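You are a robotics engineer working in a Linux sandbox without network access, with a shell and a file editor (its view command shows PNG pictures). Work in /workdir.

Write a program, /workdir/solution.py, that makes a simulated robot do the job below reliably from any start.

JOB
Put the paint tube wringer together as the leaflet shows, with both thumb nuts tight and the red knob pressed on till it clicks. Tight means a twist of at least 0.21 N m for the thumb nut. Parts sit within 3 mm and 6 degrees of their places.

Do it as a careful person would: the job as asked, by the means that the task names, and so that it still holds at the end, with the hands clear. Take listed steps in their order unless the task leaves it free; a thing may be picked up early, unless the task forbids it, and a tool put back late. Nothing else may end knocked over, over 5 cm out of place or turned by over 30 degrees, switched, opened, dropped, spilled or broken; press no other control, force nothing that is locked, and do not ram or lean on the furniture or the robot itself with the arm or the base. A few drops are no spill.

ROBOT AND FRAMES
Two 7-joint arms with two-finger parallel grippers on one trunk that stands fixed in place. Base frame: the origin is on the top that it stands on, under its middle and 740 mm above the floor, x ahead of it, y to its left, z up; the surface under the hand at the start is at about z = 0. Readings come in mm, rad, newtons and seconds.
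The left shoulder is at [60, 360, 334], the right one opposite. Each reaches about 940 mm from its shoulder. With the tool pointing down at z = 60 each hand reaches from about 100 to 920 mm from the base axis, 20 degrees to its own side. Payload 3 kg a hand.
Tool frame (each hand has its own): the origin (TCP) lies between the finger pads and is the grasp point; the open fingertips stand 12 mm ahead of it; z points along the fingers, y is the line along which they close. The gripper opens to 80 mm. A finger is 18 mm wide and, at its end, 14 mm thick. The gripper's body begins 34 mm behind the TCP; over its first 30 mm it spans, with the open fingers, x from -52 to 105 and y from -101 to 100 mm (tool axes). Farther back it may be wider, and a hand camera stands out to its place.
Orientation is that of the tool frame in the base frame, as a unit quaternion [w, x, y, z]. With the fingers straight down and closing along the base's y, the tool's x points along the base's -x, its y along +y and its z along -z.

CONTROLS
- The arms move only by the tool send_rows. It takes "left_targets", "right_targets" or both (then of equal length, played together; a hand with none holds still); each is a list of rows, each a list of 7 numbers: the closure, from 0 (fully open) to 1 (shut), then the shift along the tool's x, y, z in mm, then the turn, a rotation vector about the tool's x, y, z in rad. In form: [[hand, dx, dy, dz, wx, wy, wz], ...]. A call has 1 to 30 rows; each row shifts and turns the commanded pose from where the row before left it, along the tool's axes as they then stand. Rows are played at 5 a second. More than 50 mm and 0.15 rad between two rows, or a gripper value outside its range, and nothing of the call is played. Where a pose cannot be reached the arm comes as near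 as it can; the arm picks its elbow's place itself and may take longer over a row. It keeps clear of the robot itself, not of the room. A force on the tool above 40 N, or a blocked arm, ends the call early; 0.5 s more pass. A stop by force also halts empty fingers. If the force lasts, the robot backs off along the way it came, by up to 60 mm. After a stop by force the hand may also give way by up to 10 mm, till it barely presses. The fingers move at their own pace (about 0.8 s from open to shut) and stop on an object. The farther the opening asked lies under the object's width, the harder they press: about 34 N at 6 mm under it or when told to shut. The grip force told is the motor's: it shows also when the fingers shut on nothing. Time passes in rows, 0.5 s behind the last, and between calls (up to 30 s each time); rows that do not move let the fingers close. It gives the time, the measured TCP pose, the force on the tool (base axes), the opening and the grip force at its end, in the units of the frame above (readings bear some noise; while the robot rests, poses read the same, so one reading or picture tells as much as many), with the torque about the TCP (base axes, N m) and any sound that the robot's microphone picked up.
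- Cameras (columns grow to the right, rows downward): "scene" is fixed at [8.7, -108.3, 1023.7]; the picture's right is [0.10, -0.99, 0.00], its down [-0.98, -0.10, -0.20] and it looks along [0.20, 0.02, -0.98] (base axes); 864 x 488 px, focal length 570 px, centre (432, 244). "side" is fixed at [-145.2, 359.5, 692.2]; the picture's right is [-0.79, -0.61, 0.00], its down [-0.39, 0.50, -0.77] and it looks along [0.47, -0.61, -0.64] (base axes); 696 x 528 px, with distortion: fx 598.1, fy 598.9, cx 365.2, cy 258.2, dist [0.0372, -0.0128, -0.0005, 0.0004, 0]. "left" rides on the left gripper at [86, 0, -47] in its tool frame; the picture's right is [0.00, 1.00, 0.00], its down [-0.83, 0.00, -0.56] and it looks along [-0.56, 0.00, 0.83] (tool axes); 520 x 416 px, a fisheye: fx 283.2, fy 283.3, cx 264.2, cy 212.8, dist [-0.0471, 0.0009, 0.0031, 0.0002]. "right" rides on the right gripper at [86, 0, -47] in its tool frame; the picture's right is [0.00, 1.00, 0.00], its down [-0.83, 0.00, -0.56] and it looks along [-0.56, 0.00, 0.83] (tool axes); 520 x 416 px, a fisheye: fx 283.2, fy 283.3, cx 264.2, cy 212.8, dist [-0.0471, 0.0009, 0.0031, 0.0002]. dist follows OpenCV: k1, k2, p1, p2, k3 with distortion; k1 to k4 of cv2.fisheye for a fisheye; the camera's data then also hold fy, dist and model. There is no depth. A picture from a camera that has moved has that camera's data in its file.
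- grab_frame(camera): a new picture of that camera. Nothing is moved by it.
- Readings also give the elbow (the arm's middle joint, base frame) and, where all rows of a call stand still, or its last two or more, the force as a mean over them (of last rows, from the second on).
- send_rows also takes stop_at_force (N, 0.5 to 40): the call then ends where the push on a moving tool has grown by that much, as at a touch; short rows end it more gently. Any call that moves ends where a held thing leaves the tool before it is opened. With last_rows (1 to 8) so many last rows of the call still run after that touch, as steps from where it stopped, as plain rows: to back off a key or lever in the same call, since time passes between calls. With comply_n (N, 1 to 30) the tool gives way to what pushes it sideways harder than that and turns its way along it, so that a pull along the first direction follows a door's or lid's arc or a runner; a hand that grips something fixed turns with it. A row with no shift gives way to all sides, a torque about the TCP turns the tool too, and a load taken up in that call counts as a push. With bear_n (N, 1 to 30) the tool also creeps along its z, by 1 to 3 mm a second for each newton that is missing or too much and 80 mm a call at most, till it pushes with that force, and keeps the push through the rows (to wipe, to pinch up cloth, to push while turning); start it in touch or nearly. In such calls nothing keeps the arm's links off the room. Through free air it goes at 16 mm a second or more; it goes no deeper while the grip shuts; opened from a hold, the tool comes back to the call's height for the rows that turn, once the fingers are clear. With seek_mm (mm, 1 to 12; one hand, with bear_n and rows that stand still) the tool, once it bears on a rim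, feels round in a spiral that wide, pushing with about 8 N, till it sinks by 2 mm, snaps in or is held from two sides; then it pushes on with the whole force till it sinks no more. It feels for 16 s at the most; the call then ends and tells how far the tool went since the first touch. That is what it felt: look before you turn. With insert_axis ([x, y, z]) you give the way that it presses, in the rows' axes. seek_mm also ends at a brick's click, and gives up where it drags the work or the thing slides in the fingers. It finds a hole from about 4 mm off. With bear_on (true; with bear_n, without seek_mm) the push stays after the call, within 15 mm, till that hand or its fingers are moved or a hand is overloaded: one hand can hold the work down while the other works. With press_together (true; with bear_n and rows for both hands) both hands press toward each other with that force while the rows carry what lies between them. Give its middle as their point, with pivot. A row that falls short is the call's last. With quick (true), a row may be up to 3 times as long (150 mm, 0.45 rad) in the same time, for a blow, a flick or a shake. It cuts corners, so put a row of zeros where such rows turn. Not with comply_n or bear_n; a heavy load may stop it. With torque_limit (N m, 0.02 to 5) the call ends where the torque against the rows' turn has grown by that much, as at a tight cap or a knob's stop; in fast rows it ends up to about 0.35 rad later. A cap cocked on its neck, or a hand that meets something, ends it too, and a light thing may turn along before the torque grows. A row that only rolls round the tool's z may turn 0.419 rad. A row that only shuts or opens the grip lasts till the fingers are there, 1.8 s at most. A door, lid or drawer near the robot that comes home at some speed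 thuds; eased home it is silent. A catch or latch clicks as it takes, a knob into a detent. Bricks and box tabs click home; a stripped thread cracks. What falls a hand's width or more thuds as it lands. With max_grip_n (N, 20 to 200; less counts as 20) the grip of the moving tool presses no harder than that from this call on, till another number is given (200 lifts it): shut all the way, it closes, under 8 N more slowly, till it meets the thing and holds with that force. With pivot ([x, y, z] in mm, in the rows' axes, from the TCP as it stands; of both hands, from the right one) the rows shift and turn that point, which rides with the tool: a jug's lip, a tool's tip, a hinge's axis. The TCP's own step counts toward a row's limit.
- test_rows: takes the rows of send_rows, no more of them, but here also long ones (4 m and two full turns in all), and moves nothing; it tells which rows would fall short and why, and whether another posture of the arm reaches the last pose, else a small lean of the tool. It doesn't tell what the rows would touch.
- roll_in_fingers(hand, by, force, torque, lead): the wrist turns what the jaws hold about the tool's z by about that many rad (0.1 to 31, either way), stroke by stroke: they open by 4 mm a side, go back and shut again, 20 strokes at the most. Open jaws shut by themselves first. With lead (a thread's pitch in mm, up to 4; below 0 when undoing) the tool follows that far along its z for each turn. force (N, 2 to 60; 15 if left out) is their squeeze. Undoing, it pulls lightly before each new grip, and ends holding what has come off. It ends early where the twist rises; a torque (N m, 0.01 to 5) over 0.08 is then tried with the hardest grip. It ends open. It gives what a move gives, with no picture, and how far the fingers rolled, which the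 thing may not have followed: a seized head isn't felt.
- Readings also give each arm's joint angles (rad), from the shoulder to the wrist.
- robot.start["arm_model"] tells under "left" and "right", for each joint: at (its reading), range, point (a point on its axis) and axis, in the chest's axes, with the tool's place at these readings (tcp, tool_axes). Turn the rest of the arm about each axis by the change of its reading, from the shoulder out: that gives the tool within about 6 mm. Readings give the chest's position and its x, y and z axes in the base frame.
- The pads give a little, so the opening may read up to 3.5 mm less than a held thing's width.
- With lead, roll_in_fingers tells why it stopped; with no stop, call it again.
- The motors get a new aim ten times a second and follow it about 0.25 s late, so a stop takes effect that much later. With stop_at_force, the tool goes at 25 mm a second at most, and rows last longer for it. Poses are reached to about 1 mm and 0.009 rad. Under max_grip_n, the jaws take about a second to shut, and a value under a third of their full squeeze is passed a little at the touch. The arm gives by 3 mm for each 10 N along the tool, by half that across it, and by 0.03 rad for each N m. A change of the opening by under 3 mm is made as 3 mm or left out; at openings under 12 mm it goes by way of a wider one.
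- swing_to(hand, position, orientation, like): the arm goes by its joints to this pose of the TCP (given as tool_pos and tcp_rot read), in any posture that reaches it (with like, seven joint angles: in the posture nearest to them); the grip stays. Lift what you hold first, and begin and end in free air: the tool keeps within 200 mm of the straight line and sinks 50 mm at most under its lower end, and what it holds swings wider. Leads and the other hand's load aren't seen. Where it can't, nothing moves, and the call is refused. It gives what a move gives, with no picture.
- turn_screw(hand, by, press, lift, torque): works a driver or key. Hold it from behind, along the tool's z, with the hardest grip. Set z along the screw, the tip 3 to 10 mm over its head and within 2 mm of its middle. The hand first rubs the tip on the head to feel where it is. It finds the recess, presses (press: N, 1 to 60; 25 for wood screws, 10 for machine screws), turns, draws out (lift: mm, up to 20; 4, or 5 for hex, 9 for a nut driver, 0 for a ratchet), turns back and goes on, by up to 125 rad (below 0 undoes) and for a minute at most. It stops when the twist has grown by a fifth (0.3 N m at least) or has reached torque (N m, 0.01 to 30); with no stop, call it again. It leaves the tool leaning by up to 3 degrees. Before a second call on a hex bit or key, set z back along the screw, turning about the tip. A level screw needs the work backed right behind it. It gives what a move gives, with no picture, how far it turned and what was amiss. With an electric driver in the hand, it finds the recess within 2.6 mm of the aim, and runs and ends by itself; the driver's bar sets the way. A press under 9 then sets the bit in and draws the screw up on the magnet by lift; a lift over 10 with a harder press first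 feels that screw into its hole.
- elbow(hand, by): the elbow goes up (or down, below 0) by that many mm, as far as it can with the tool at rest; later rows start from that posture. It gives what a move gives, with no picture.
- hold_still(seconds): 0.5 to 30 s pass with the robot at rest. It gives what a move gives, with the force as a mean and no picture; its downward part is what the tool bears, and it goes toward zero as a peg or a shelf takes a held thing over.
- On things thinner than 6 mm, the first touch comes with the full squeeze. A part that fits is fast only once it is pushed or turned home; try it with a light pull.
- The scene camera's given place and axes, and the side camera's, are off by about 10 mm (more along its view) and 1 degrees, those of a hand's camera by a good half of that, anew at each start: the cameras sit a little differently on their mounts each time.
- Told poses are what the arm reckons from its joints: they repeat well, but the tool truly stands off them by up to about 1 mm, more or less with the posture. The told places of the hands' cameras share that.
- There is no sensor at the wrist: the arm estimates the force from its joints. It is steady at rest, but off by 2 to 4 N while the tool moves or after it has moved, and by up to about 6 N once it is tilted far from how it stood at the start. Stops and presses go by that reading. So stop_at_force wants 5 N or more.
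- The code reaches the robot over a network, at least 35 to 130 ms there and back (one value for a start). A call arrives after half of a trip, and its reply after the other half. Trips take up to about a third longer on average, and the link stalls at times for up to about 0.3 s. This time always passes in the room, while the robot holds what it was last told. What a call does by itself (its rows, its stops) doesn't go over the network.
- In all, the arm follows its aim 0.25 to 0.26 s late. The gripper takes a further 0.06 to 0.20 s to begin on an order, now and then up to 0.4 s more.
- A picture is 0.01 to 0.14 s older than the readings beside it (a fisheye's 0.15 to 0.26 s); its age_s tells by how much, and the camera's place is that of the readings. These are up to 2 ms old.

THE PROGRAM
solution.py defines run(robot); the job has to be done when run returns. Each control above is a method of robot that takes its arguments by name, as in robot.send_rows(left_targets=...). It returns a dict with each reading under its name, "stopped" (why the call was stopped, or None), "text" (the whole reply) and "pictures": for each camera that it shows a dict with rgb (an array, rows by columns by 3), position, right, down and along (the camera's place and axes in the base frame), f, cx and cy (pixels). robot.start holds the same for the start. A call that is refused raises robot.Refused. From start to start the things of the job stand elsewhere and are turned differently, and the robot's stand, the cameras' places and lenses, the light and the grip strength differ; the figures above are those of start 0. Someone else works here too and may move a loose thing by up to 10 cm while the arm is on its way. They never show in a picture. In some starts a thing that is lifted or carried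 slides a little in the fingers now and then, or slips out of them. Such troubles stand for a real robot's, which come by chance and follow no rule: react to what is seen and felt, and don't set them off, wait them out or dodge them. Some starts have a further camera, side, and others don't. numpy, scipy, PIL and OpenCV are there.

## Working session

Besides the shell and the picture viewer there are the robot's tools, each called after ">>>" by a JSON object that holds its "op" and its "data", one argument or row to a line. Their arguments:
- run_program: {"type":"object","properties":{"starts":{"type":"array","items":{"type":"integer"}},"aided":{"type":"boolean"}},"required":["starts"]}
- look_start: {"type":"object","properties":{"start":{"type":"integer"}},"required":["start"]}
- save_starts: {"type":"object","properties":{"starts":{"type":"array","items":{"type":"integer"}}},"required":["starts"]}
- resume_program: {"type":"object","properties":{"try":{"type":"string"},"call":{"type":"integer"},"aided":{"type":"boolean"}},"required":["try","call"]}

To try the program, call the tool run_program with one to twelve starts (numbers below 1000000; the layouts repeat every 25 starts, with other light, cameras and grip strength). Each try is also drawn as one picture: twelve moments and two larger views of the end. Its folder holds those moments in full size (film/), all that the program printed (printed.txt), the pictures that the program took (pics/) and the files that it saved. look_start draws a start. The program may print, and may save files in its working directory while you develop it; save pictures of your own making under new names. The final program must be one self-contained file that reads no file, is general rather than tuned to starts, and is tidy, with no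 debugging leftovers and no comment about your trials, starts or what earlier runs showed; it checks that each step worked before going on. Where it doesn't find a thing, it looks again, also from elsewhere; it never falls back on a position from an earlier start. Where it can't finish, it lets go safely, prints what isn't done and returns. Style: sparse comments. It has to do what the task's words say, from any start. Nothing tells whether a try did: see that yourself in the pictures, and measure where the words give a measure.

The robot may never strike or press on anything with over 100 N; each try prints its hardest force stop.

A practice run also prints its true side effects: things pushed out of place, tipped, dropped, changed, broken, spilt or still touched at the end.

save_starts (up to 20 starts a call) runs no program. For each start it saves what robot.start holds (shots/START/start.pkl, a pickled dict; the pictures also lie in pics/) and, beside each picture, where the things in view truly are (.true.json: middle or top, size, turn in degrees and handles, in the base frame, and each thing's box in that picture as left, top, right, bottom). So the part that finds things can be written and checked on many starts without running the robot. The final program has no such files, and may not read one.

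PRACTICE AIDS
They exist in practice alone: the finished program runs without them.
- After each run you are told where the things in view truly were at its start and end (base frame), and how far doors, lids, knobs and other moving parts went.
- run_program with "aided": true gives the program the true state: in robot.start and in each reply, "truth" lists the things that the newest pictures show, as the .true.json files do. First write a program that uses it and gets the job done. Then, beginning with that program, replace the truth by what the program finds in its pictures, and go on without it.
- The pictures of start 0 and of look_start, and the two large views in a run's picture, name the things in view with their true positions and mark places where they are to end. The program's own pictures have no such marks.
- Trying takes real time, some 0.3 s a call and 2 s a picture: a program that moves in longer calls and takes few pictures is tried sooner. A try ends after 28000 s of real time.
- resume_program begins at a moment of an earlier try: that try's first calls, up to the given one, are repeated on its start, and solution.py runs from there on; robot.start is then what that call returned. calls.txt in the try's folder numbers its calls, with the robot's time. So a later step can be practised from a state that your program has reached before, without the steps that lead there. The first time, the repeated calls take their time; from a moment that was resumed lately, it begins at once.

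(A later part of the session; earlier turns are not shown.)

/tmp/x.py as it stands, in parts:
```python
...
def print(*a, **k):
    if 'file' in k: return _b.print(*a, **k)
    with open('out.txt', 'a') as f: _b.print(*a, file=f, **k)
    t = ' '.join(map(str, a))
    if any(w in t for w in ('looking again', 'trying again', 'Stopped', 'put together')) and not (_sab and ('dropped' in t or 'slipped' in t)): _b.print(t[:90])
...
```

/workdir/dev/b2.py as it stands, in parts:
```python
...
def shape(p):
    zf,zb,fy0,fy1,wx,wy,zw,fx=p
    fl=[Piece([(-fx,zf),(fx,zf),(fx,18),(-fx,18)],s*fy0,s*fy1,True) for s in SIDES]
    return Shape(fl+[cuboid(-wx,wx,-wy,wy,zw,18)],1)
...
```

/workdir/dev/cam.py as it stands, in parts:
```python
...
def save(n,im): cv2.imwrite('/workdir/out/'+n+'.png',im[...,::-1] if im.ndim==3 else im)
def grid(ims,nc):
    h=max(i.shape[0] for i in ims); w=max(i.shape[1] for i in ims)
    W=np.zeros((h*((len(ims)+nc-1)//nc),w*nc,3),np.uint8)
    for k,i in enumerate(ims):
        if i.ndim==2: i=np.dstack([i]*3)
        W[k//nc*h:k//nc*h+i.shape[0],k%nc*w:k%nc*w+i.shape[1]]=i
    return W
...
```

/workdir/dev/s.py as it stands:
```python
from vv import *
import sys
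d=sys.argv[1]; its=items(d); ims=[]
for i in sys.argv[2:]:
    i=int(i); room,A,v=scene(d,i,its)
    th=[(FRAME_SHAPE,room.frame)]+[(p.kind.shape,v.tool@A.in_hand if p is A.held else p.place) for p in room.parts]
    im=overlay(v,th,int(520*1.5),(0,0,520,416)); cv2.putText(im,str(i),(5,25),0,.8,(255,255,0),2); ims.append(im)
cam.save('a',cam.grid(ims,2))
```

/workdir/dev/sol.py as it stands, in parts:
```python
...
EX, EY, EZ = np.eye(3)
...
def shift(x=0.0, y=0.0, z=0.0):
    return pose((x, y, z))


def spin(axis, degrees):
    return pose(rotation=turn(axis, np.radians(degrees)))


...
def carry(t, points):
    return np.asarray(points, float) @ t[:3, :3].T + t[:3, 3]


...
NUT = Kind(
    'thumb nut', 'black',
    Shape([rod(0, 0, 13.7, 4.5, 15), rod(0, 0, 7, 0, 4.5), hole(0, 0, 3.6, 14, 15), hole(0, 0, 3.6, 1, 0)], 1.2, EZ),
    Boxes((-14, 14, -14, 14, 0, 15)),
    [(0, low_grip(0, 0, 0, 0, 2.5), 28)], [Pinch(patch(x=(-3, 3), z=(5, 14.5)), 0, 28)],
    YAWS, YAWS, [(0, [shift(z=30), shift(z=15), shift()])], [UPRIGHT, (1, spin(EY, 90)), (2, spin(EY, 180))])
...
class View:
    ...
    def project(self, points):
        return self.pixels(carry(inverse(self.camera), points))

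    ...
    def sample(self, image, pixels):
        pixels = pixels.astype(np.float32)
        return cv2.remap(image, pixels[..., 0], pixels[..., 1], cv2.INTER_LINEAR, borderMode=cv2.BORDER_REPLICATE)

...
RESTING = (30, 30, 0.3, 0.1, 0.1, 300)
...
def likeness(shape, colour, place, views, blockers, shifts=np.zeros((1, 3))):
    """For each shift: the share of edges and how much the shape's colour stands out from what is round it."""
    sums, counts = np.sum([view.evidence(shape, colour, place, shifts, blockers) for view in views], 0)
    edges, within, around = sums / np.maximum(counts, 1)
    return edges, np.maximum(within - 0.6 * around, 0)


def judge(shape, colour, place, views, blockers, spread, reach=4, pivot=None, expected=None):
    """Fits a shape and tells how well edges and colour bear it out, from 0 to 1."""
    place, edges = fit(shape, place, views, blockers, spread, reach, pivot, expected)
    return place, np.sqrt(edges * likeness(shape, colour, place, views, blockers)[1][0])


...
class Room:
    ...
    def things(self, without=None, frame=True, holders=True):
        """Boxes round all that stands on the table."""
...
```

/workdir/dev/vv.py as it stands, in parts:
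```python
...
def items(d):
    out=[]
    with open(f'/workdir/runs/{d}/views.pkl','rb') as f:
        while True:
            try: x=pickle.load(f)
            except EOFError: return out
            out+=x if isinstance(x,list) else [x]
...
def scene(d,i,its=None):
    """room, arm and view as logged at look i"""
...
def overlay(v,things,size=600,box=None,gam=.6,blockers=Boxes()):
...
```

>>> {"op": "run_program", "data": {
  "starts": [2,14,17,12],
  "aided": true
}}

```text
start 2: the program ran to its end; ended at 3848 s after 2230 calls; force stops 0; side effects: none; picture: runs/038_start2/film.png
truly, at the start (base frame, mm): long axle roller middle [147.0, -140.0, 24.0], turned -4.0 degrees; short axle roller middle [92.0, -127.0, 24.0], turned -4.0 degrees; brass pressure block middle [300.0, -120.0, 9.0], turned -53.0 degrees; brass pressure block middle [300.0, -489.0, 9.0], turned -82.0 degrees; bridge plate middle [375.0, -446.0, 4.0], turned -103.0 degrees; tube guide middle [377.0, -605.0, 8.0], turned -170.0 degrees; thumb nut middle [370.0, -285.0, 8.0], turned -160.0 degrees; thumb nut middle [257.0, -341.0, 8.0], turned -86.0 degrees; red hand knob middle [342.0, -42.0, 29.0], turned 91.0 degrees; wringer leaflet middle [546.0, -292.0, 133.0], turned -85.0 degrees; wheel chock middle [342.0, -29.0, 12.0], turned -89.0 degrees
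truly, at the end (base frame, mm): long axle roller middle [311.0, -259.0, 44.0], turned 0.0 degrees; short axle roller middle [310.0, -251.0, 67.0], turned 0.0 degrees; brass pressure block middle [310.0, -295.0, 81.0], turned 90.0 degrees; brass pressure block middle [310.0, -204.0, 81.0], turned -90.0 degrees; bridge plate middle [310.0, -249.0, 95.0], turned 90.0 degrees; tube guide middle [377.0, -605.0, 8.0], turned -170.0 degrees; thumb nut middle [414.0, -220.0, 8.0], turned 34.0 degrees; thumb nut middle [403.0, -104.0, 8.0], turned -51.0 degrees; red hand knob middle [342.0, -42.0, 29.0], turned 91.0 degrees; pink mold half middle [306.0, 508.0, 13.0], turned -87.0 degrees; pressure plate middle [399.0, 455.0, 5.0], turned -92.0 degrees
the long roller does not go in; trying again
the bridge plate had to be drawn into the open; looking again
no thumb nut is in sight; looking again
no thumb nut is in sight; looking again
no thumb nut is in sight; looking again
Stopped, since the thumb nut was not found. Not done: thumb nut, thumb nut, tube guide, re

start 14: the program ran to its end; ended at 3311 s after 1600 calls; force stops 0; side effects: none; picture: runs/038_start14/film.png
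truly, at the start (base frame, mm): long axle roller middle [231.0, -30.0, 24.0], turned -3.0 degrees; short axle roller middle [176.0, -17.0, 24.0], turned -3.0 degrees; brass pressure block middle [386.0, -154.0, 9.0], turned 172.0 degrees; brass pressure block middle [210.0, -393.0, 9.0], turned -121.0 degrees; bridge plate middle [394.0, -438.0, 4.0], turned -89.0 degrees; tube guide middle [191.0, -232.0, 8.0], turned -49.0 degrees; thumb nut middle [303.0, -506.0, 8.0], turned 160.0 degrees; thumb nut middle [309.0, -584.0, 8.0], turned 51.0 degrees; red hand knob middle [415.0, -44.0, 29.0], turned 60.0 degrees; wringer leaflet middle [587.0, -339.0, 133.0], turned -84.0 degrees; wheel chock middle [421.0, -33.0, 12.0], turned -120.0 degrees
truly, at the end (base frame, mm): long axle roller middle [310.0, -259.0, 44.0], turned -180.0 degrees; short axle roller middle [311.0, -250.0, 68.0], turned 180.0 degrees; brass pressure block middle [310.0, -205.0, 81.0], turned 90.0 degrees; brass pressure block middle [310.0, -295.0, 81.0], turned -90.0 degrees; bridge plate middle [310.0, -249.0, 95.0], turned -90.0 degrees; tube guide middle [267.0, -250.0, 58.0], turned 90.0 degrees; thumb nut middle [293.0, -295.0, 106.0], turned -179.0 degrees; thumb nut middle [327.0, -205.0, 106.0], turned 121.0 degrees; red hand knob middle [311.0, -316.0, 44.0], turned -180.0 degrees; pink mold half middle [306.0, 508.0, 13.0], turned -87.0 degrees; blue mold half middle [216.0, 508.0, 10.0], turned -87.0 degrees; pressure plate middle [399.0, 455.0, 5.0], turned -92.0 degrees; wooden wedge middle [255.0, 428.0, 8.0], turned -87.0 degrees
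the long roller does not go in; trying again
something lies under the brass block; looking again
the brass block may not lie as it was put down; looking again
the tube guide may not lie as it was put down; looking again
the right arm was stopped: stopped (right hand): the held thing left the tool; the command
the tube guide may not lie as it was put down; looking again
the tube guide is not between the fingers; looking again
the tube guide may not lie as it was put down; looking again
the right arm was stopped: stopped (right hand): the held thing left the tool; the command
The wringer is put together.

start 17: the program ran to its end; ended at 3236 s after 1678 calls; force stops 2, the hardest at 40 N; side effects: none; picture: runs/038_start17/film.png
truly, at the start (base frame, mm): long axle roller middle [206.0, -178.0, 24.0], turned -29.0 degrees; short axle roller middle [161.0, -143.0, 24.0], turned -29.0 degrees; brass pressure block middle [266.0, -592.0, 9.0], turned -161.0 degrees; brass pressure block middle [228.0, -268.0, 9.0], turned 7.0 degrees; bridge plate middle [386.0, -579.0, 4.0], turned -95.0 degrees; tube guide middle [396.0, -432.0, 8.0], turned -122.0 degrees; thumb nut middle [169.0, -596.0, 8.0], turned 57.0 degrees; thumb nut middle [171.0, -464.0, 8.0], turned -62.0 degrees; red hand knob middle [399.0, -220.0, 29.0], turned 128.0 degrees; wringer leaflet middle [581.0, -421.0, 133.0], turned -81.0 degrees; wheel chock middle [391.0, -210.0, 12.0], turned -52.0 degrees
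truly, at the end (base frame, mm): long axle roller middle [310.0, -360.0, 44.0], turned 0.0 degrees; short axle roller middle [310.0, -351.0, 67.0], turned 0.0 degrees; brass pressure block middle [310.0, -395.0, 81.0], turned -90.0 degrees; brass pressure block middle [310.0, -305.0, 81.0], turned -90.0 degrees; bridge plate middle [311.0, -350.0, 95.0], turned -90.0 degrees; tube guide middle [394.0, -434.0, 8.0], turned -125.0 degrees; thumb nut middle [460.0, -417.0, 8.0], turned 143.0 degrees; thumb nut middle [327.0, -305.0, 106.0], turned 37.0 degrees; red hand knob middle [399.0, -220.0, 29.0], turned 128.0 degrees; pink mold half middle [306.0, 408.0, 13.0], turned -87.0 degrees
the short roller had to be drawn into the open; looking again
the short roller had to be drawn into the open; looking again
the short roller had to be drawn into the open; looking again
the short roller had to be drawn into the open; looking again
the short roller had to be drawn into the open; looking again
the short roller had to be drawn into the open; looking again
the brass block may not lie as it was put down; looking again
no thumb nut is in sight; looking again
no thumb nut is in sight; looking again
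no thumb nut is in sight; looking again
Stopped, since the thumb nut was not found. Not done: thumb nut, tube guide, red knob

start 12: the program ran to its end; ended at 2622 s after 1275 calls; force stops 0; side effects: none; picture: runs/038_start12/film.png
truly, at the start (base frame, mm): long axle roller middle [271.0, -219.0, 24.0], turned -3.0 degrees; short axle roller middle [215.0, -207.0, 24.0], turned -3.0 degrees; brass pressure block middle [157.0, -613.0, 9.0], turned -60.0 degrees; brass pressure block middle [173.0, -290.0, 9.0], turned 152.0 degrees; bridge plate middle [333.0, -563.0, 4.0], turned -87.0 degrees; tube guide middle [405.0, -408.0, 8.0], turned -131.0 degrees; thumb nut middle [215.0, -648.0, 8.0], turned -25.0 degrees; thumb nut middle [252.0, -806.0, 8.0], turned 164.0 degrees; red hand knob middle [263.0, -111.0, 29.0], turned 82.0 degrees; wringer leaflet middle [577.0, -292.0, 133.0], turned -90.0 degrees
truly, at the end (base frame, mm): long axle roller middle [310.0, -359.0, 44.0], turned -1.0 degrees; short axle roller middle [310.0, -350.0, 68.0], turned 0.0 degrees; brass pressure block middle [310.0, -305.0, 81.0], turned 90.0 degrees; bridge plate middle [311.0, -349.0, 95.0], turned 90.0 degrees; tube guide middle [267.0, -350.0, 58.0], turned -89.0 degrees; thumb nut middle [293.0, -395.0, 106.0], turned -7.0 degrees; thumb nut middle [327.0, -305.0, 106.0], turned 56.0 degrees; red hand knob middle [310.0, -416.0, 44.0], turned 179.0 degrees; mold board middle [310.0, 580.0, 45.0], turned -90.0 degrees; green funnel middle [390.0, 767.0, 27.0], turned -90.0 degrees; long mold wall middle [236.0, 767.0, 24.0], turned -90.0 degrees
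the short roller is not where it was; looking again
the short roller is not where it was; looking again
the left hand met something on its way; looking again
the right arm was stopped: stopped (right hand): the held thing left the tool; the command
the brass block may not lie as it was put down; looking again
the right hand met something on its way; trying again
the red knob is not where it was; looking again
the red knob may not lie as it was put down; looking again
the red knob may not lie as it was put down; looking again
The wringer is put together.
```

```bash
cd /workdir; grep -A16 "step 5" runs/038_start2/out.txt | cut -c1-220; echo; grep -A16 "step 6" runs/038_start17/out.txt | cut -c1-220; echo; grep -A34 "step 1" runs/038_start17/out.txt | grep -E "drag|dropped|examined" | cut -c1-150; cd dev; python3 - <<'E'
from vv import *
for d in ('038_start2','038_start17','038_start12'):
    its=items(d); print(d,[(t['name'][:7],t['centre'],t['yaw'],t['tilt']) for t in its[-1][2] if 'nut' in t['name'] or 'block' in t['name']])
E
```

```text
[step 5 call 1326 cpu 515] #256 thumb nut right shift 16.4 at 2312.9
  above: 0.75 [-1.03 -0.68  0.04  0.   -0.    0.  ]
#257   down: 0.62 [ 1.2  -0.46  1.24  0.   -0.   -0.  ]
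#258   in hand: 0.82/0.83 [-0.7 -0.1 -0.2] [ 0.1  0.  -0. ]  put down [0.2 0.4 0.6] [ 375. -421.    0.]
#259   lies: 0.73 [-1.05  0.35  0.07  0.   -0.   -0.  ]
#260 thumb nut right direct 5.5 at 2358.1
  above: 0.72 [-1.39 -0.74  0.03  0.    0.   -0.  ]
#261   down: 0.59 [ 0.07  0.7   0.93 -0.    0.    0.  ]
< thud @1382> [dropped on purpose at [461. -73. 384.] ] dropped; trying again
the thumb nut slipped out of the fingers; looking again
[recover call 1385] #262 #263 #264 thumb nut [(0.57, 415.0, -217.0), (0.55, 320.0, -15.0), (0.53, 358.0, -28.0)]
#265 #266 #267   examined [0.36, 0.29, 0.31]
#268 #269 #270   examined [0.2, 0.23, 0.19]
#271 #272 #273   examined [0.3, 0.31, 0.28]
thumb nut [(0.57, 415.0, -217.0), (0.55, 320.0, -15.0), (0.53, 358.0, -28.0)]
#274 #275 #276   examined [0.0, 0.0, 0.32]
#277 #278 #279   examined [0.0, 0.49, 0.42]

[step 6 call 1111 cpu 437] no thumb nut is in sight; looking again
[recover call 1111] #185 #186 #187 thumb nut [(0.69, 192.0, -169.0), (0.64, 457.0, -421.0), (0.55, 445.0, -428.0)]
#188 #189 #190   examined [0.24, 0.28, 0.22, 0.27, 0.23, 0.22]
#191 #192 #193   examined [0.36, 0.4, 0.3]
#194 #195 #196   examined [0.24, 0.17, 0.19, 0.15, 0.21, 0.14]
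#197 #198 #199 #200 #201 #202 thumb nut [(0.52, 75.0, -453.0), (0.52, 406.0, -185.0), (0.48, 365.0, -228.0)]
#203 #204 #205   examined [0.35, 0.34, 0.29]
#206 #207 #208   examined [0.26, 0.35, 0.27]
#209 #210 #211   examined [0.0, 0.45, 0.4]
#212 #213 #214 #215 #216 #217 thumb nut [(0.78, 339.0, -305.0), (0.57, 236.0, -146.0), (0.56, 402.0, -408.0)]
#218 #219 #220   examined [0.29, 0.31, 0.26, 0.27, 0.31, 0.27]
#221 #222 #223   examined [0.19, 0.23, 0.19, 0.21, 0.25, 0.2]
#224 #225 #226   examined [0.39, 0.48, 0.35]
no thumb nut is in sight; looking again
[recover call 1313] #227 #228 #229 thumb nut [(0.64, 457.0, -421.0), (0.6, 220.0, -185.0), (0.57, 454.0, -239.0)]
#230 #231 #232   examined [0.34, 0.41, 0.31]
#233 #234 #235   examined [0.23, 0.27, 0.2, 0.26, 0.27, 0.2]

R R [dropped on purpose at [ 308. -343.  128.] ] dropped; trying again
#35 #36 #37   examined [0.54, 0.78]
  drag from [ 0.4 -0.4  0.8] [-12.  69.   0.] [-0.9 -0.2  1.4]
  drag to [  5.8 -33.8  -0.8] [-0.7 -0.1  5.1] stopped in row 9 (right hand): the force on the tool passed its limit at 40 N (the readings are from af
#41 #42 #43   examined [0.52, 0.81]
  drag from [ 0.3 -0.4  0.6] [12. 69.  0.] [ 0.1 -0.5  1.7]
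  drag to [-10.3 -61.    0.3] [ 0.4 -0.2  1.5] stopped in row 4 (right hand): the force on the tool changed by as much as was asked; the commanded pos
#47 #48 #49   examined [0.52, 0.79]
  drag from [-0.4  0.7 -0.2] [ 35. -61.   0.] [-1.5  1.   3.4]
  drag to [-31.5  54.3   0. ] [-2.1  0.   2.7] stopped in row 3 (right hand): the force on the tool passed its limit at 40 N (the readings are from af
#53 #54 #55   examined [0.51, 0.8]
  drag from [ 0.3 -0.4  0.6] [12. 69.  0.] [ 1.4 -1.6  1.4]
  drag to [ -4.9 -27.6   0.6] [ 0.4 -1.9  1.3] stopped in row 10 (right hand): the force on the tool changed by as much as was asked; the commanded po
#59 #60 #61   examined [0.51, 0.81]
  drag from [-0.2 -0.3 -0.3] [ 12. -69.   0.] [-0.5  1.1  2.9]
  drag to [-4.5 20.2 -0.3] [ 1.5 -2.1  3.4] stopped in row 12 (right hand): the force on the tool changed by as much as was asked; the commanded pose 
#65 #66 #67   examined [0.49, 0.8]
  drag from [ 0.1  0.4 -0.3] [-54.  45.   0.] [-0.5 -1.   0.7]
038_start2 [('brass p', [310.0, -295.0, 81.0], 90.0, 2), ('brass p', [310.0, -204.0, 81.0], -90.0, 0), ('thumb n', [414.0, -220.0, 8.0], 34.0, 180), ('thumb n', [403.0, -104.0, 8.0], -51.0, 180)]
038_start17 [('brass p', [310.0, -395.0, 81.0], -90.0, 2), ('brass p', [310.0, -305.0, 81.0], -90.0, 2), ('thumb n', [460.0, -417.0, 8.0], 143.0, 180), ('thumb n', [327.0, -305.0, 106.0], 37.0, 0)]
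038_start12 [('brass p', [310.0, -395.0, 81.0], -90.0, 1), ('brass p', [310.0, -305.0, 81.0], 90.0, 2), ('thumb n', [293.0, -395.0, 106.0], -7.0, 0), ('thumb n', [327.0, -305.0, 106.0], 56.0, 0)]
```

```bash
cd /workdir/dev; python3 - <<'E'
from vv import *
ims=[]
for d,I,pt in (('038_start2',(262,265,266,267),(414,-220,8)),('038_start17',(185,191,192,193),(460,-417,8))):
    its=items(d)
    for i in I:
        room,A,v=scene(d,i,its)
        place=shift(pt[0],pt[1],15)@spin(EY,180)
        im=overlay(v,[(NUT.shape,place)],380,gam=.5); cv2.putText(im,d[4:]+f' {i}',(5,20),0,.6,(255,255,0),2); ims.append(im)
        print(i,judge(NUT.shape,'black',place,[v],room.things(),RESTING)[1], likeness(NUT.shape,'black',place,[v],room.things()), v.sample(v.chroma,v.project(carry(place,NUT.shape.inner))[None]).mean(1))
cam.save('a',cam.grid(ims,4))
E
```

```text
262 0.32353953949514974 (array([0.71]), array([0.25])) [[0.29 1.14]]
265 0.32587782802752074 (array([0.53]), array([0.28])) [[0.33 1.23]]
266 0.26547733578148774 (array([0.51]), array([0.31])) [[0.28 1.16]]
267 0.3001511401685252 (array([0.56]), array([0.23])) [[0.32 1.18]]
185 0.18813419612603843 (array([0.69]), array([0.06])) [[0.28 1.03]]
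191 0.29282687248612244 (array([0.52]), array([0.3])) [[0.27 1.03]]
192 0.29765503762966966 (array([0.59]), array([0.29])) [[0.26 1.02]]
193 0.2184214083907849 (array([0.61]), array([0.1])) [[0.37 1.25]]
```

View /workdir/out/a.png

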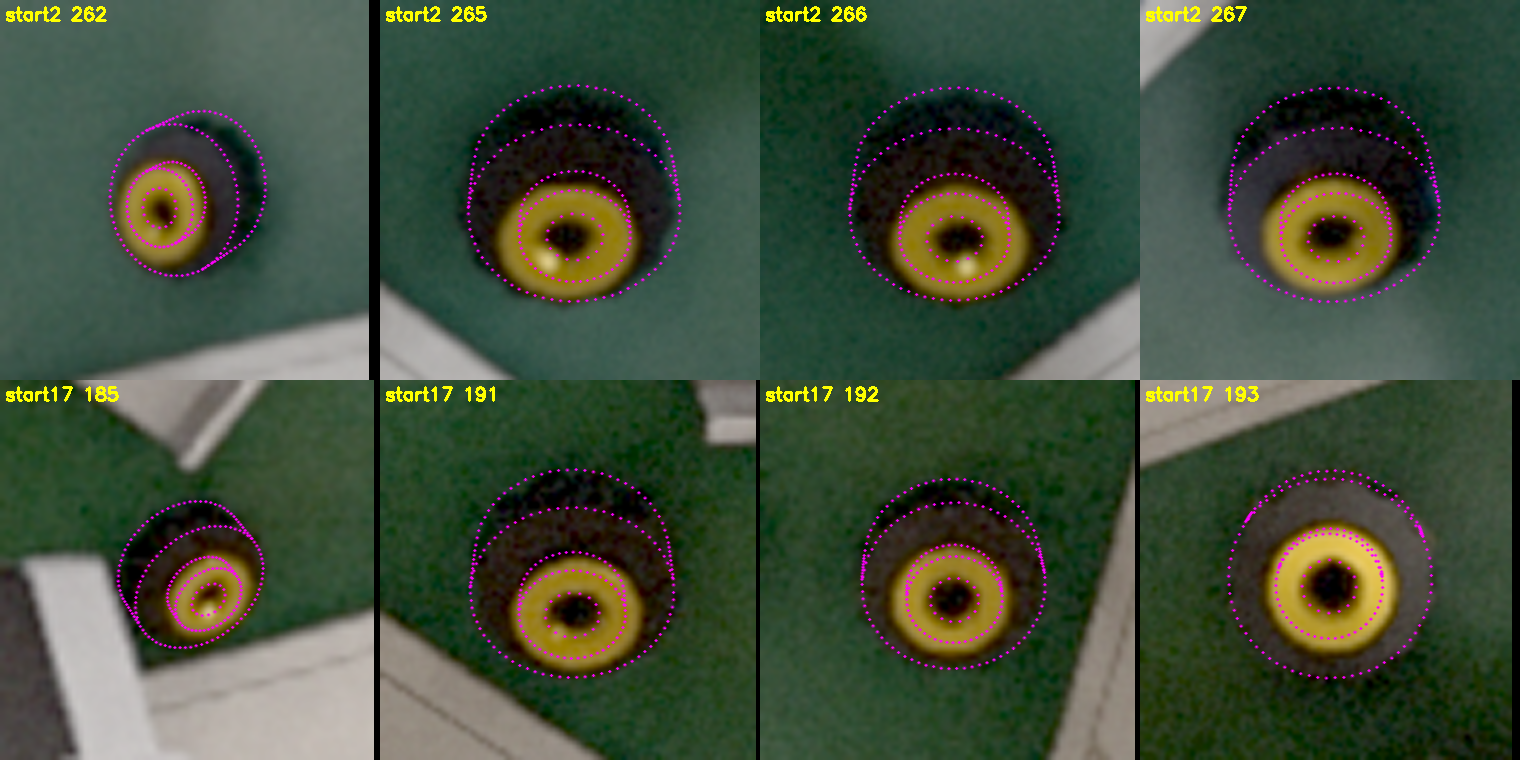

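```bash
cd /workdir; grep -n "\.colour\b" src/*.py | cut -c1-170; cd dev; python3 - <<'E'
from vv import *
its=items('038_start17')
for i in (32,38,44,50,56,62,68): print(i,[(t['centre'],t['yaw']) for t in its[i][2] if 'short' in t['name']])
E
python3 s.py 038_start17 32 35 38 44; grep -n -A1 "bear_n': 8, 'stop" ../runs/038_start17/log.txt | cut -c1-700 | head -12 | grep -v "^--" | cut -c1-480
```

```text
src/f_kinds.py:47:        self.name, self.colour, self.shape, self.boxes, self.grips, self.pinches = name, colour, shape, boxes, grips, pinches
src/g_view.py:122:            layers = (edges, self.colour(colour, self.project(cores + shifts[:, None])),
src/g_view.py:123:                      self.colour(colour, np.concatenate(rim + [pixels[:, :1]], 1)))
src/g_wfind.py:27:        return np.array([view.colour(colour, pixels) for view, pixels in zip(self.views, self.pixels)])
src/g_wfind.py:102:    place, score = locate(shape, kind.colour, guess, near, blockers, square(half), 90 if shape is SHORT_ROLLER.shape else 180)
src/g_wfind.py:105:        axles = [np.sqrt(np.prod(likeness(LONG_AXLE, kind.colour, end, nearest(views, carry(end, LONG_AXLE.middle), blockers) or near,
src/g_wfind.py:118:    for guess in chart.search(chart.blend(kind.colour), outlines, range(0, 360, 15), 0.25, 5):
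src/i_survey.py:173:                place, score = locate(kind.shape, kind.colour, part.place, near, blockers, square(6), 8)
src/j_job.py:121:        place, score = locate(kind.shape, kind.colour, move.place, [view], blockers, square(10), 12)
src/j_job.py:141:            if edges < 0.55 and likeness(kind.shape, kind.colour, place, [view], blockers)[1][0] < 0.25:
src/j_job.py:236:            part.place, score = locate(kind.shape, kind.colour, move.place, [view], blockers, square(10), 45)
src/j_job.py:361:                place, score = locate(kind.shape, kind.colour, seated, views, blockers, (-1, 1, -2, 22), 10, (1, 6, 0.7, 1, 2, 4), pivot)
32 [([431.0, -386.0, 12.0], 9.0)]
38 [([419.0, -351.0, 12.0], 8.0)]
44 [([421.0, -338.0, 12.0], 8.0)]
50 [([423.0, -343.0, 12.0], 8.0)]
56 [([431.0, -300.0, 12.0], 8.0)]
62 [([440.0, -347.0, 12.0], 8.0)]
68 [([397.0, -304.0, 12.0], 8.0)]
487:243 send_rows 28857906717e-17, -2.5907536735120583e-19], [1.0, 0.849474743867006, 4.92252454983128, 0.2171283395595367, -4.480014292911183e-20, -1.03328857906717e-17, -2.5907536735120583e-19], [1.0, 0.0, 0.0, 0.0, 0.0, 0.0, 0.0]], 'bear_n': 8, 'stop_at_force': 15} 
488-    clock: 401.6 | right_tool_pos: [428.7, -354.8, 34.8] | right_tcp_rot: [-0.131, 0.001, 0.991, -0.004] | right_wrist_force: [-0.7, -0.1, 5.1] | right_moment: [-0.05, -0.21, 0.04] | right_gripper_width: 0.0 | right_finger_force: 0.0 | right_joint angles: [2.318, -0.417, -2.423, 2.59, -0.583, 0.581, 0.435] | right_elbow: [225.0, -459.0, 598.0] | right joints allow a turn about the tool's z of: [1.92, -4.538] | stops so far: 1, the hardest at 40 N | stopped in row 9 (right
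559:279 send_rows , 0.0, 0.0], [1.0, 0.8384185192094833, -4.924038765061027, 0.22560280765718232, 0.0, 0.0, 0.0], [1.0, 0.8384185192094264, -4.924038765061027, 0.22560280765718232, 0.0, 0.0, 0.0], [1.0, 0.0, 0.0, 0.0, 0.0, 0.0, 0.0]], 'bear_n': 8, 'stop_at_force': 15} 
560-    clock: 476.9 | right_tool_pos: [416.9, -346.9, 35.9] | right_tcp_rot: [0.0, 0.991, 0.0, 0.131] | right_wrist_force: [0.4, -0.2, 1.5] | right_moment: [-0.04, 0.18, 0.22] | right_gripper_width: 0.0 | right_finger_force: 22.0 | right_joint angles: [1.883, -0.579, -2.199, 2.688, -2.011, 0.382, -1.604] | right_elbow: [189.0, -542.9, 572.2] | right joints allow a turn about the tool's z of: [4.189, -2.618] | stops so far: 1, the hardest at 40 N | stopped in row 4 (right han
631:315 send_rows e-19], [1.0, -2.508655245382556, -4.325118363676779, 0.0, 0.0, 0.0, 1.1622657350430708e-19], [1.0, -2.508655245382556, -4.325118363676836, 0.0, 0.0, 0.0, 1.1622657350430708e-19], [1.0, 0.0, 0.0, 0.0, 0.0, 0.0, 0.0]], 'bear_n': 8, 'stop_at_force': 15} 
632-    clock: 559.2 | right_tool_pos: [422.8, -340.9, 36.0] | right_tcp_rot: [0.001, 0.002, 1.0, 0.001] | right_wrist_force: [-2.1, 0.0, 2.7] | right_moment: [-0.03, -0.13, -0.01] | right_gripper_width: 0.0 | right_finger_force: 0.0 | right_joint angles: [1.386, 0.648, -1.038, 2.662, 1.391, 0.559, -0.904] | right_elbow: [171.0, -153.1, 561.0] | right joints allow a turn about the tool's z of: [2.967, -4.538] | stops so far: 2, the hardest at 40 N | stopped in row 3 (right ha
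703:351 send_rows 226256747148e-17, 5.07863711098074e-20], [1.0, 0.837127473553835, -4.923801258077958, 0.2353694202124217, -2.0025726029060984e-19, -1.2378226256747148e-17, 5.07863711098074e-20], [1.0, 0.0, 0.0, 0.0, 0.0, 0.0, 0.0]], 'bear_n': 8, 'stop_at_force': 15} 
704-    clock: 638.1 | right_tool_pos: [426.6, -305.3, 36.1] | right_tcp_rot: [0.0, 0.991, 0.0, 0.131] | right_wrist_force: [0.4, -1.9, 1.3] | right_moment: [0.08, 0.17, 0.21] | right_gripper_width: 0.0 | right_finger_force: 21.0 | right_joint angles: [1.976, -0.627, -2.155, 2.669, -1.96, 0.457, -1.546] | right_elbow: [211.0, -536.9, 563.0] | right joints allow a turn about the tool's z of: [4.014, -2.443] | stops so far: 2, the hardest at 40 N | stopped in row 10 (right hand
```

View /workdir/out/a.png

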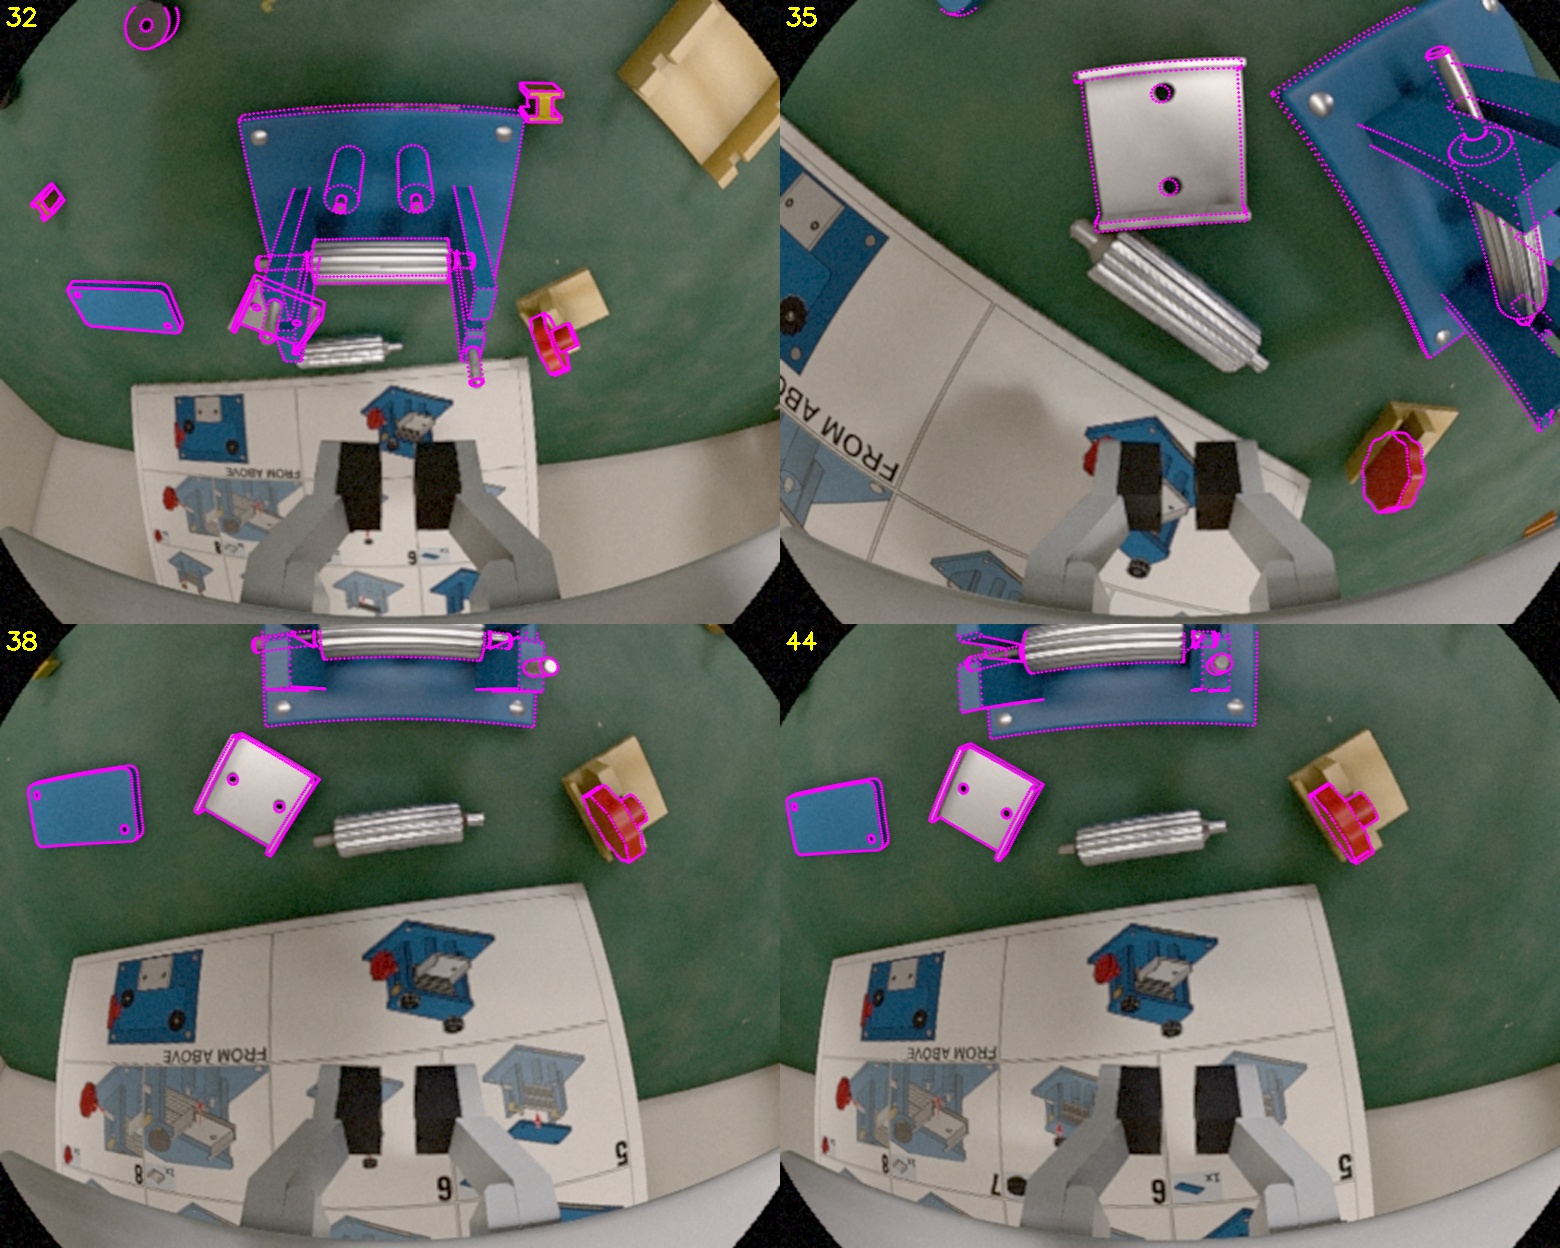

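```bash
cd /workdir; ls; ls src dev; wc -l src/*.py; cat dev/build.sh dev/res.sh; cat dev/sabotage.txt
```

```text
dev
out
pics
runs
shots
solution.py
src
start0
dev:
__pycache__
b1.py
b2.py
build.sh
c1.py
c2.py
c3.py
c4.py
c5.py
c6.py
cal.py
cam.py
e1.py
e2.py
e3.py
e4.pkl
e4.py
e5.py
e6.py
e7.py
e8.py
f1.py
f2.py
fit0.py
fr.py
frame5.pkl
g1.py
j_job_old.py
k1.py
k2.py
k3.py
k4.py
kin0.py
l.py
lay.py
list.py
o1.txt
o2.txt
p1.py
p10.py
p11.py
p12.py
p13.py
p14.py
p15.py
p2.py
p3.py
p4.py
p5.py
p6.py
p7.py
p8.py
p9.py
r_d.py
r_log.py
r_m.py
r_p.py
r_probe.py
r_s.py
r_survey.py
r_t.py
raw.py
res.sh
s.py
sabotage.txt
self.pkl
sol.py
st.py
t1.py
v0.py
v1.py
v10.py
v2.py
v3.py
v4.py
v5.py
v6.py
v7.py
v8.py
v9.py
vv.py
w1.py
w2.py
w3.py
w4.py
x0.py
z.py
z2.py
zz.py

src:
a_math.py
b_kin.py
c_room.py
d_arm.py
e_shapes.py
f_kinds.py
g_view.py
g_wfind.py
h_plan.py
i_survey.py
j_job.py
    97 src/a_math.py
   134 src/b_kin.py
   201 src/c_room.py
   119 src/d_arm.py
   122 src/e_shapes.py
   156 src/f_kinds.py
   165 src/g_view.py
   124 src/g_wfind.py
   230 src/h_plan.py
   237 src/i_survey.py
   453 src/j_job.py
  2038 total
#!/bin/bash
# usage: build.sh [extra.py]  -> solution.py ; always writes dev/sol.py
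cd /workdir; cat src/*.py > dev/sol.py; cat dev/sol.py $1 > solution.py
#!/bin/bash
# res.sh TRY STEP CALL | res.sh (fresh)
cd /workdir; if [ -n "$1" ]; then echo "$1 $2 $3" > dev/resume.txt; else rm -f dev/resume.txt; fi; dev/build.sh dev/r_log.py
{i:['swing'] for i in range(9)}
```

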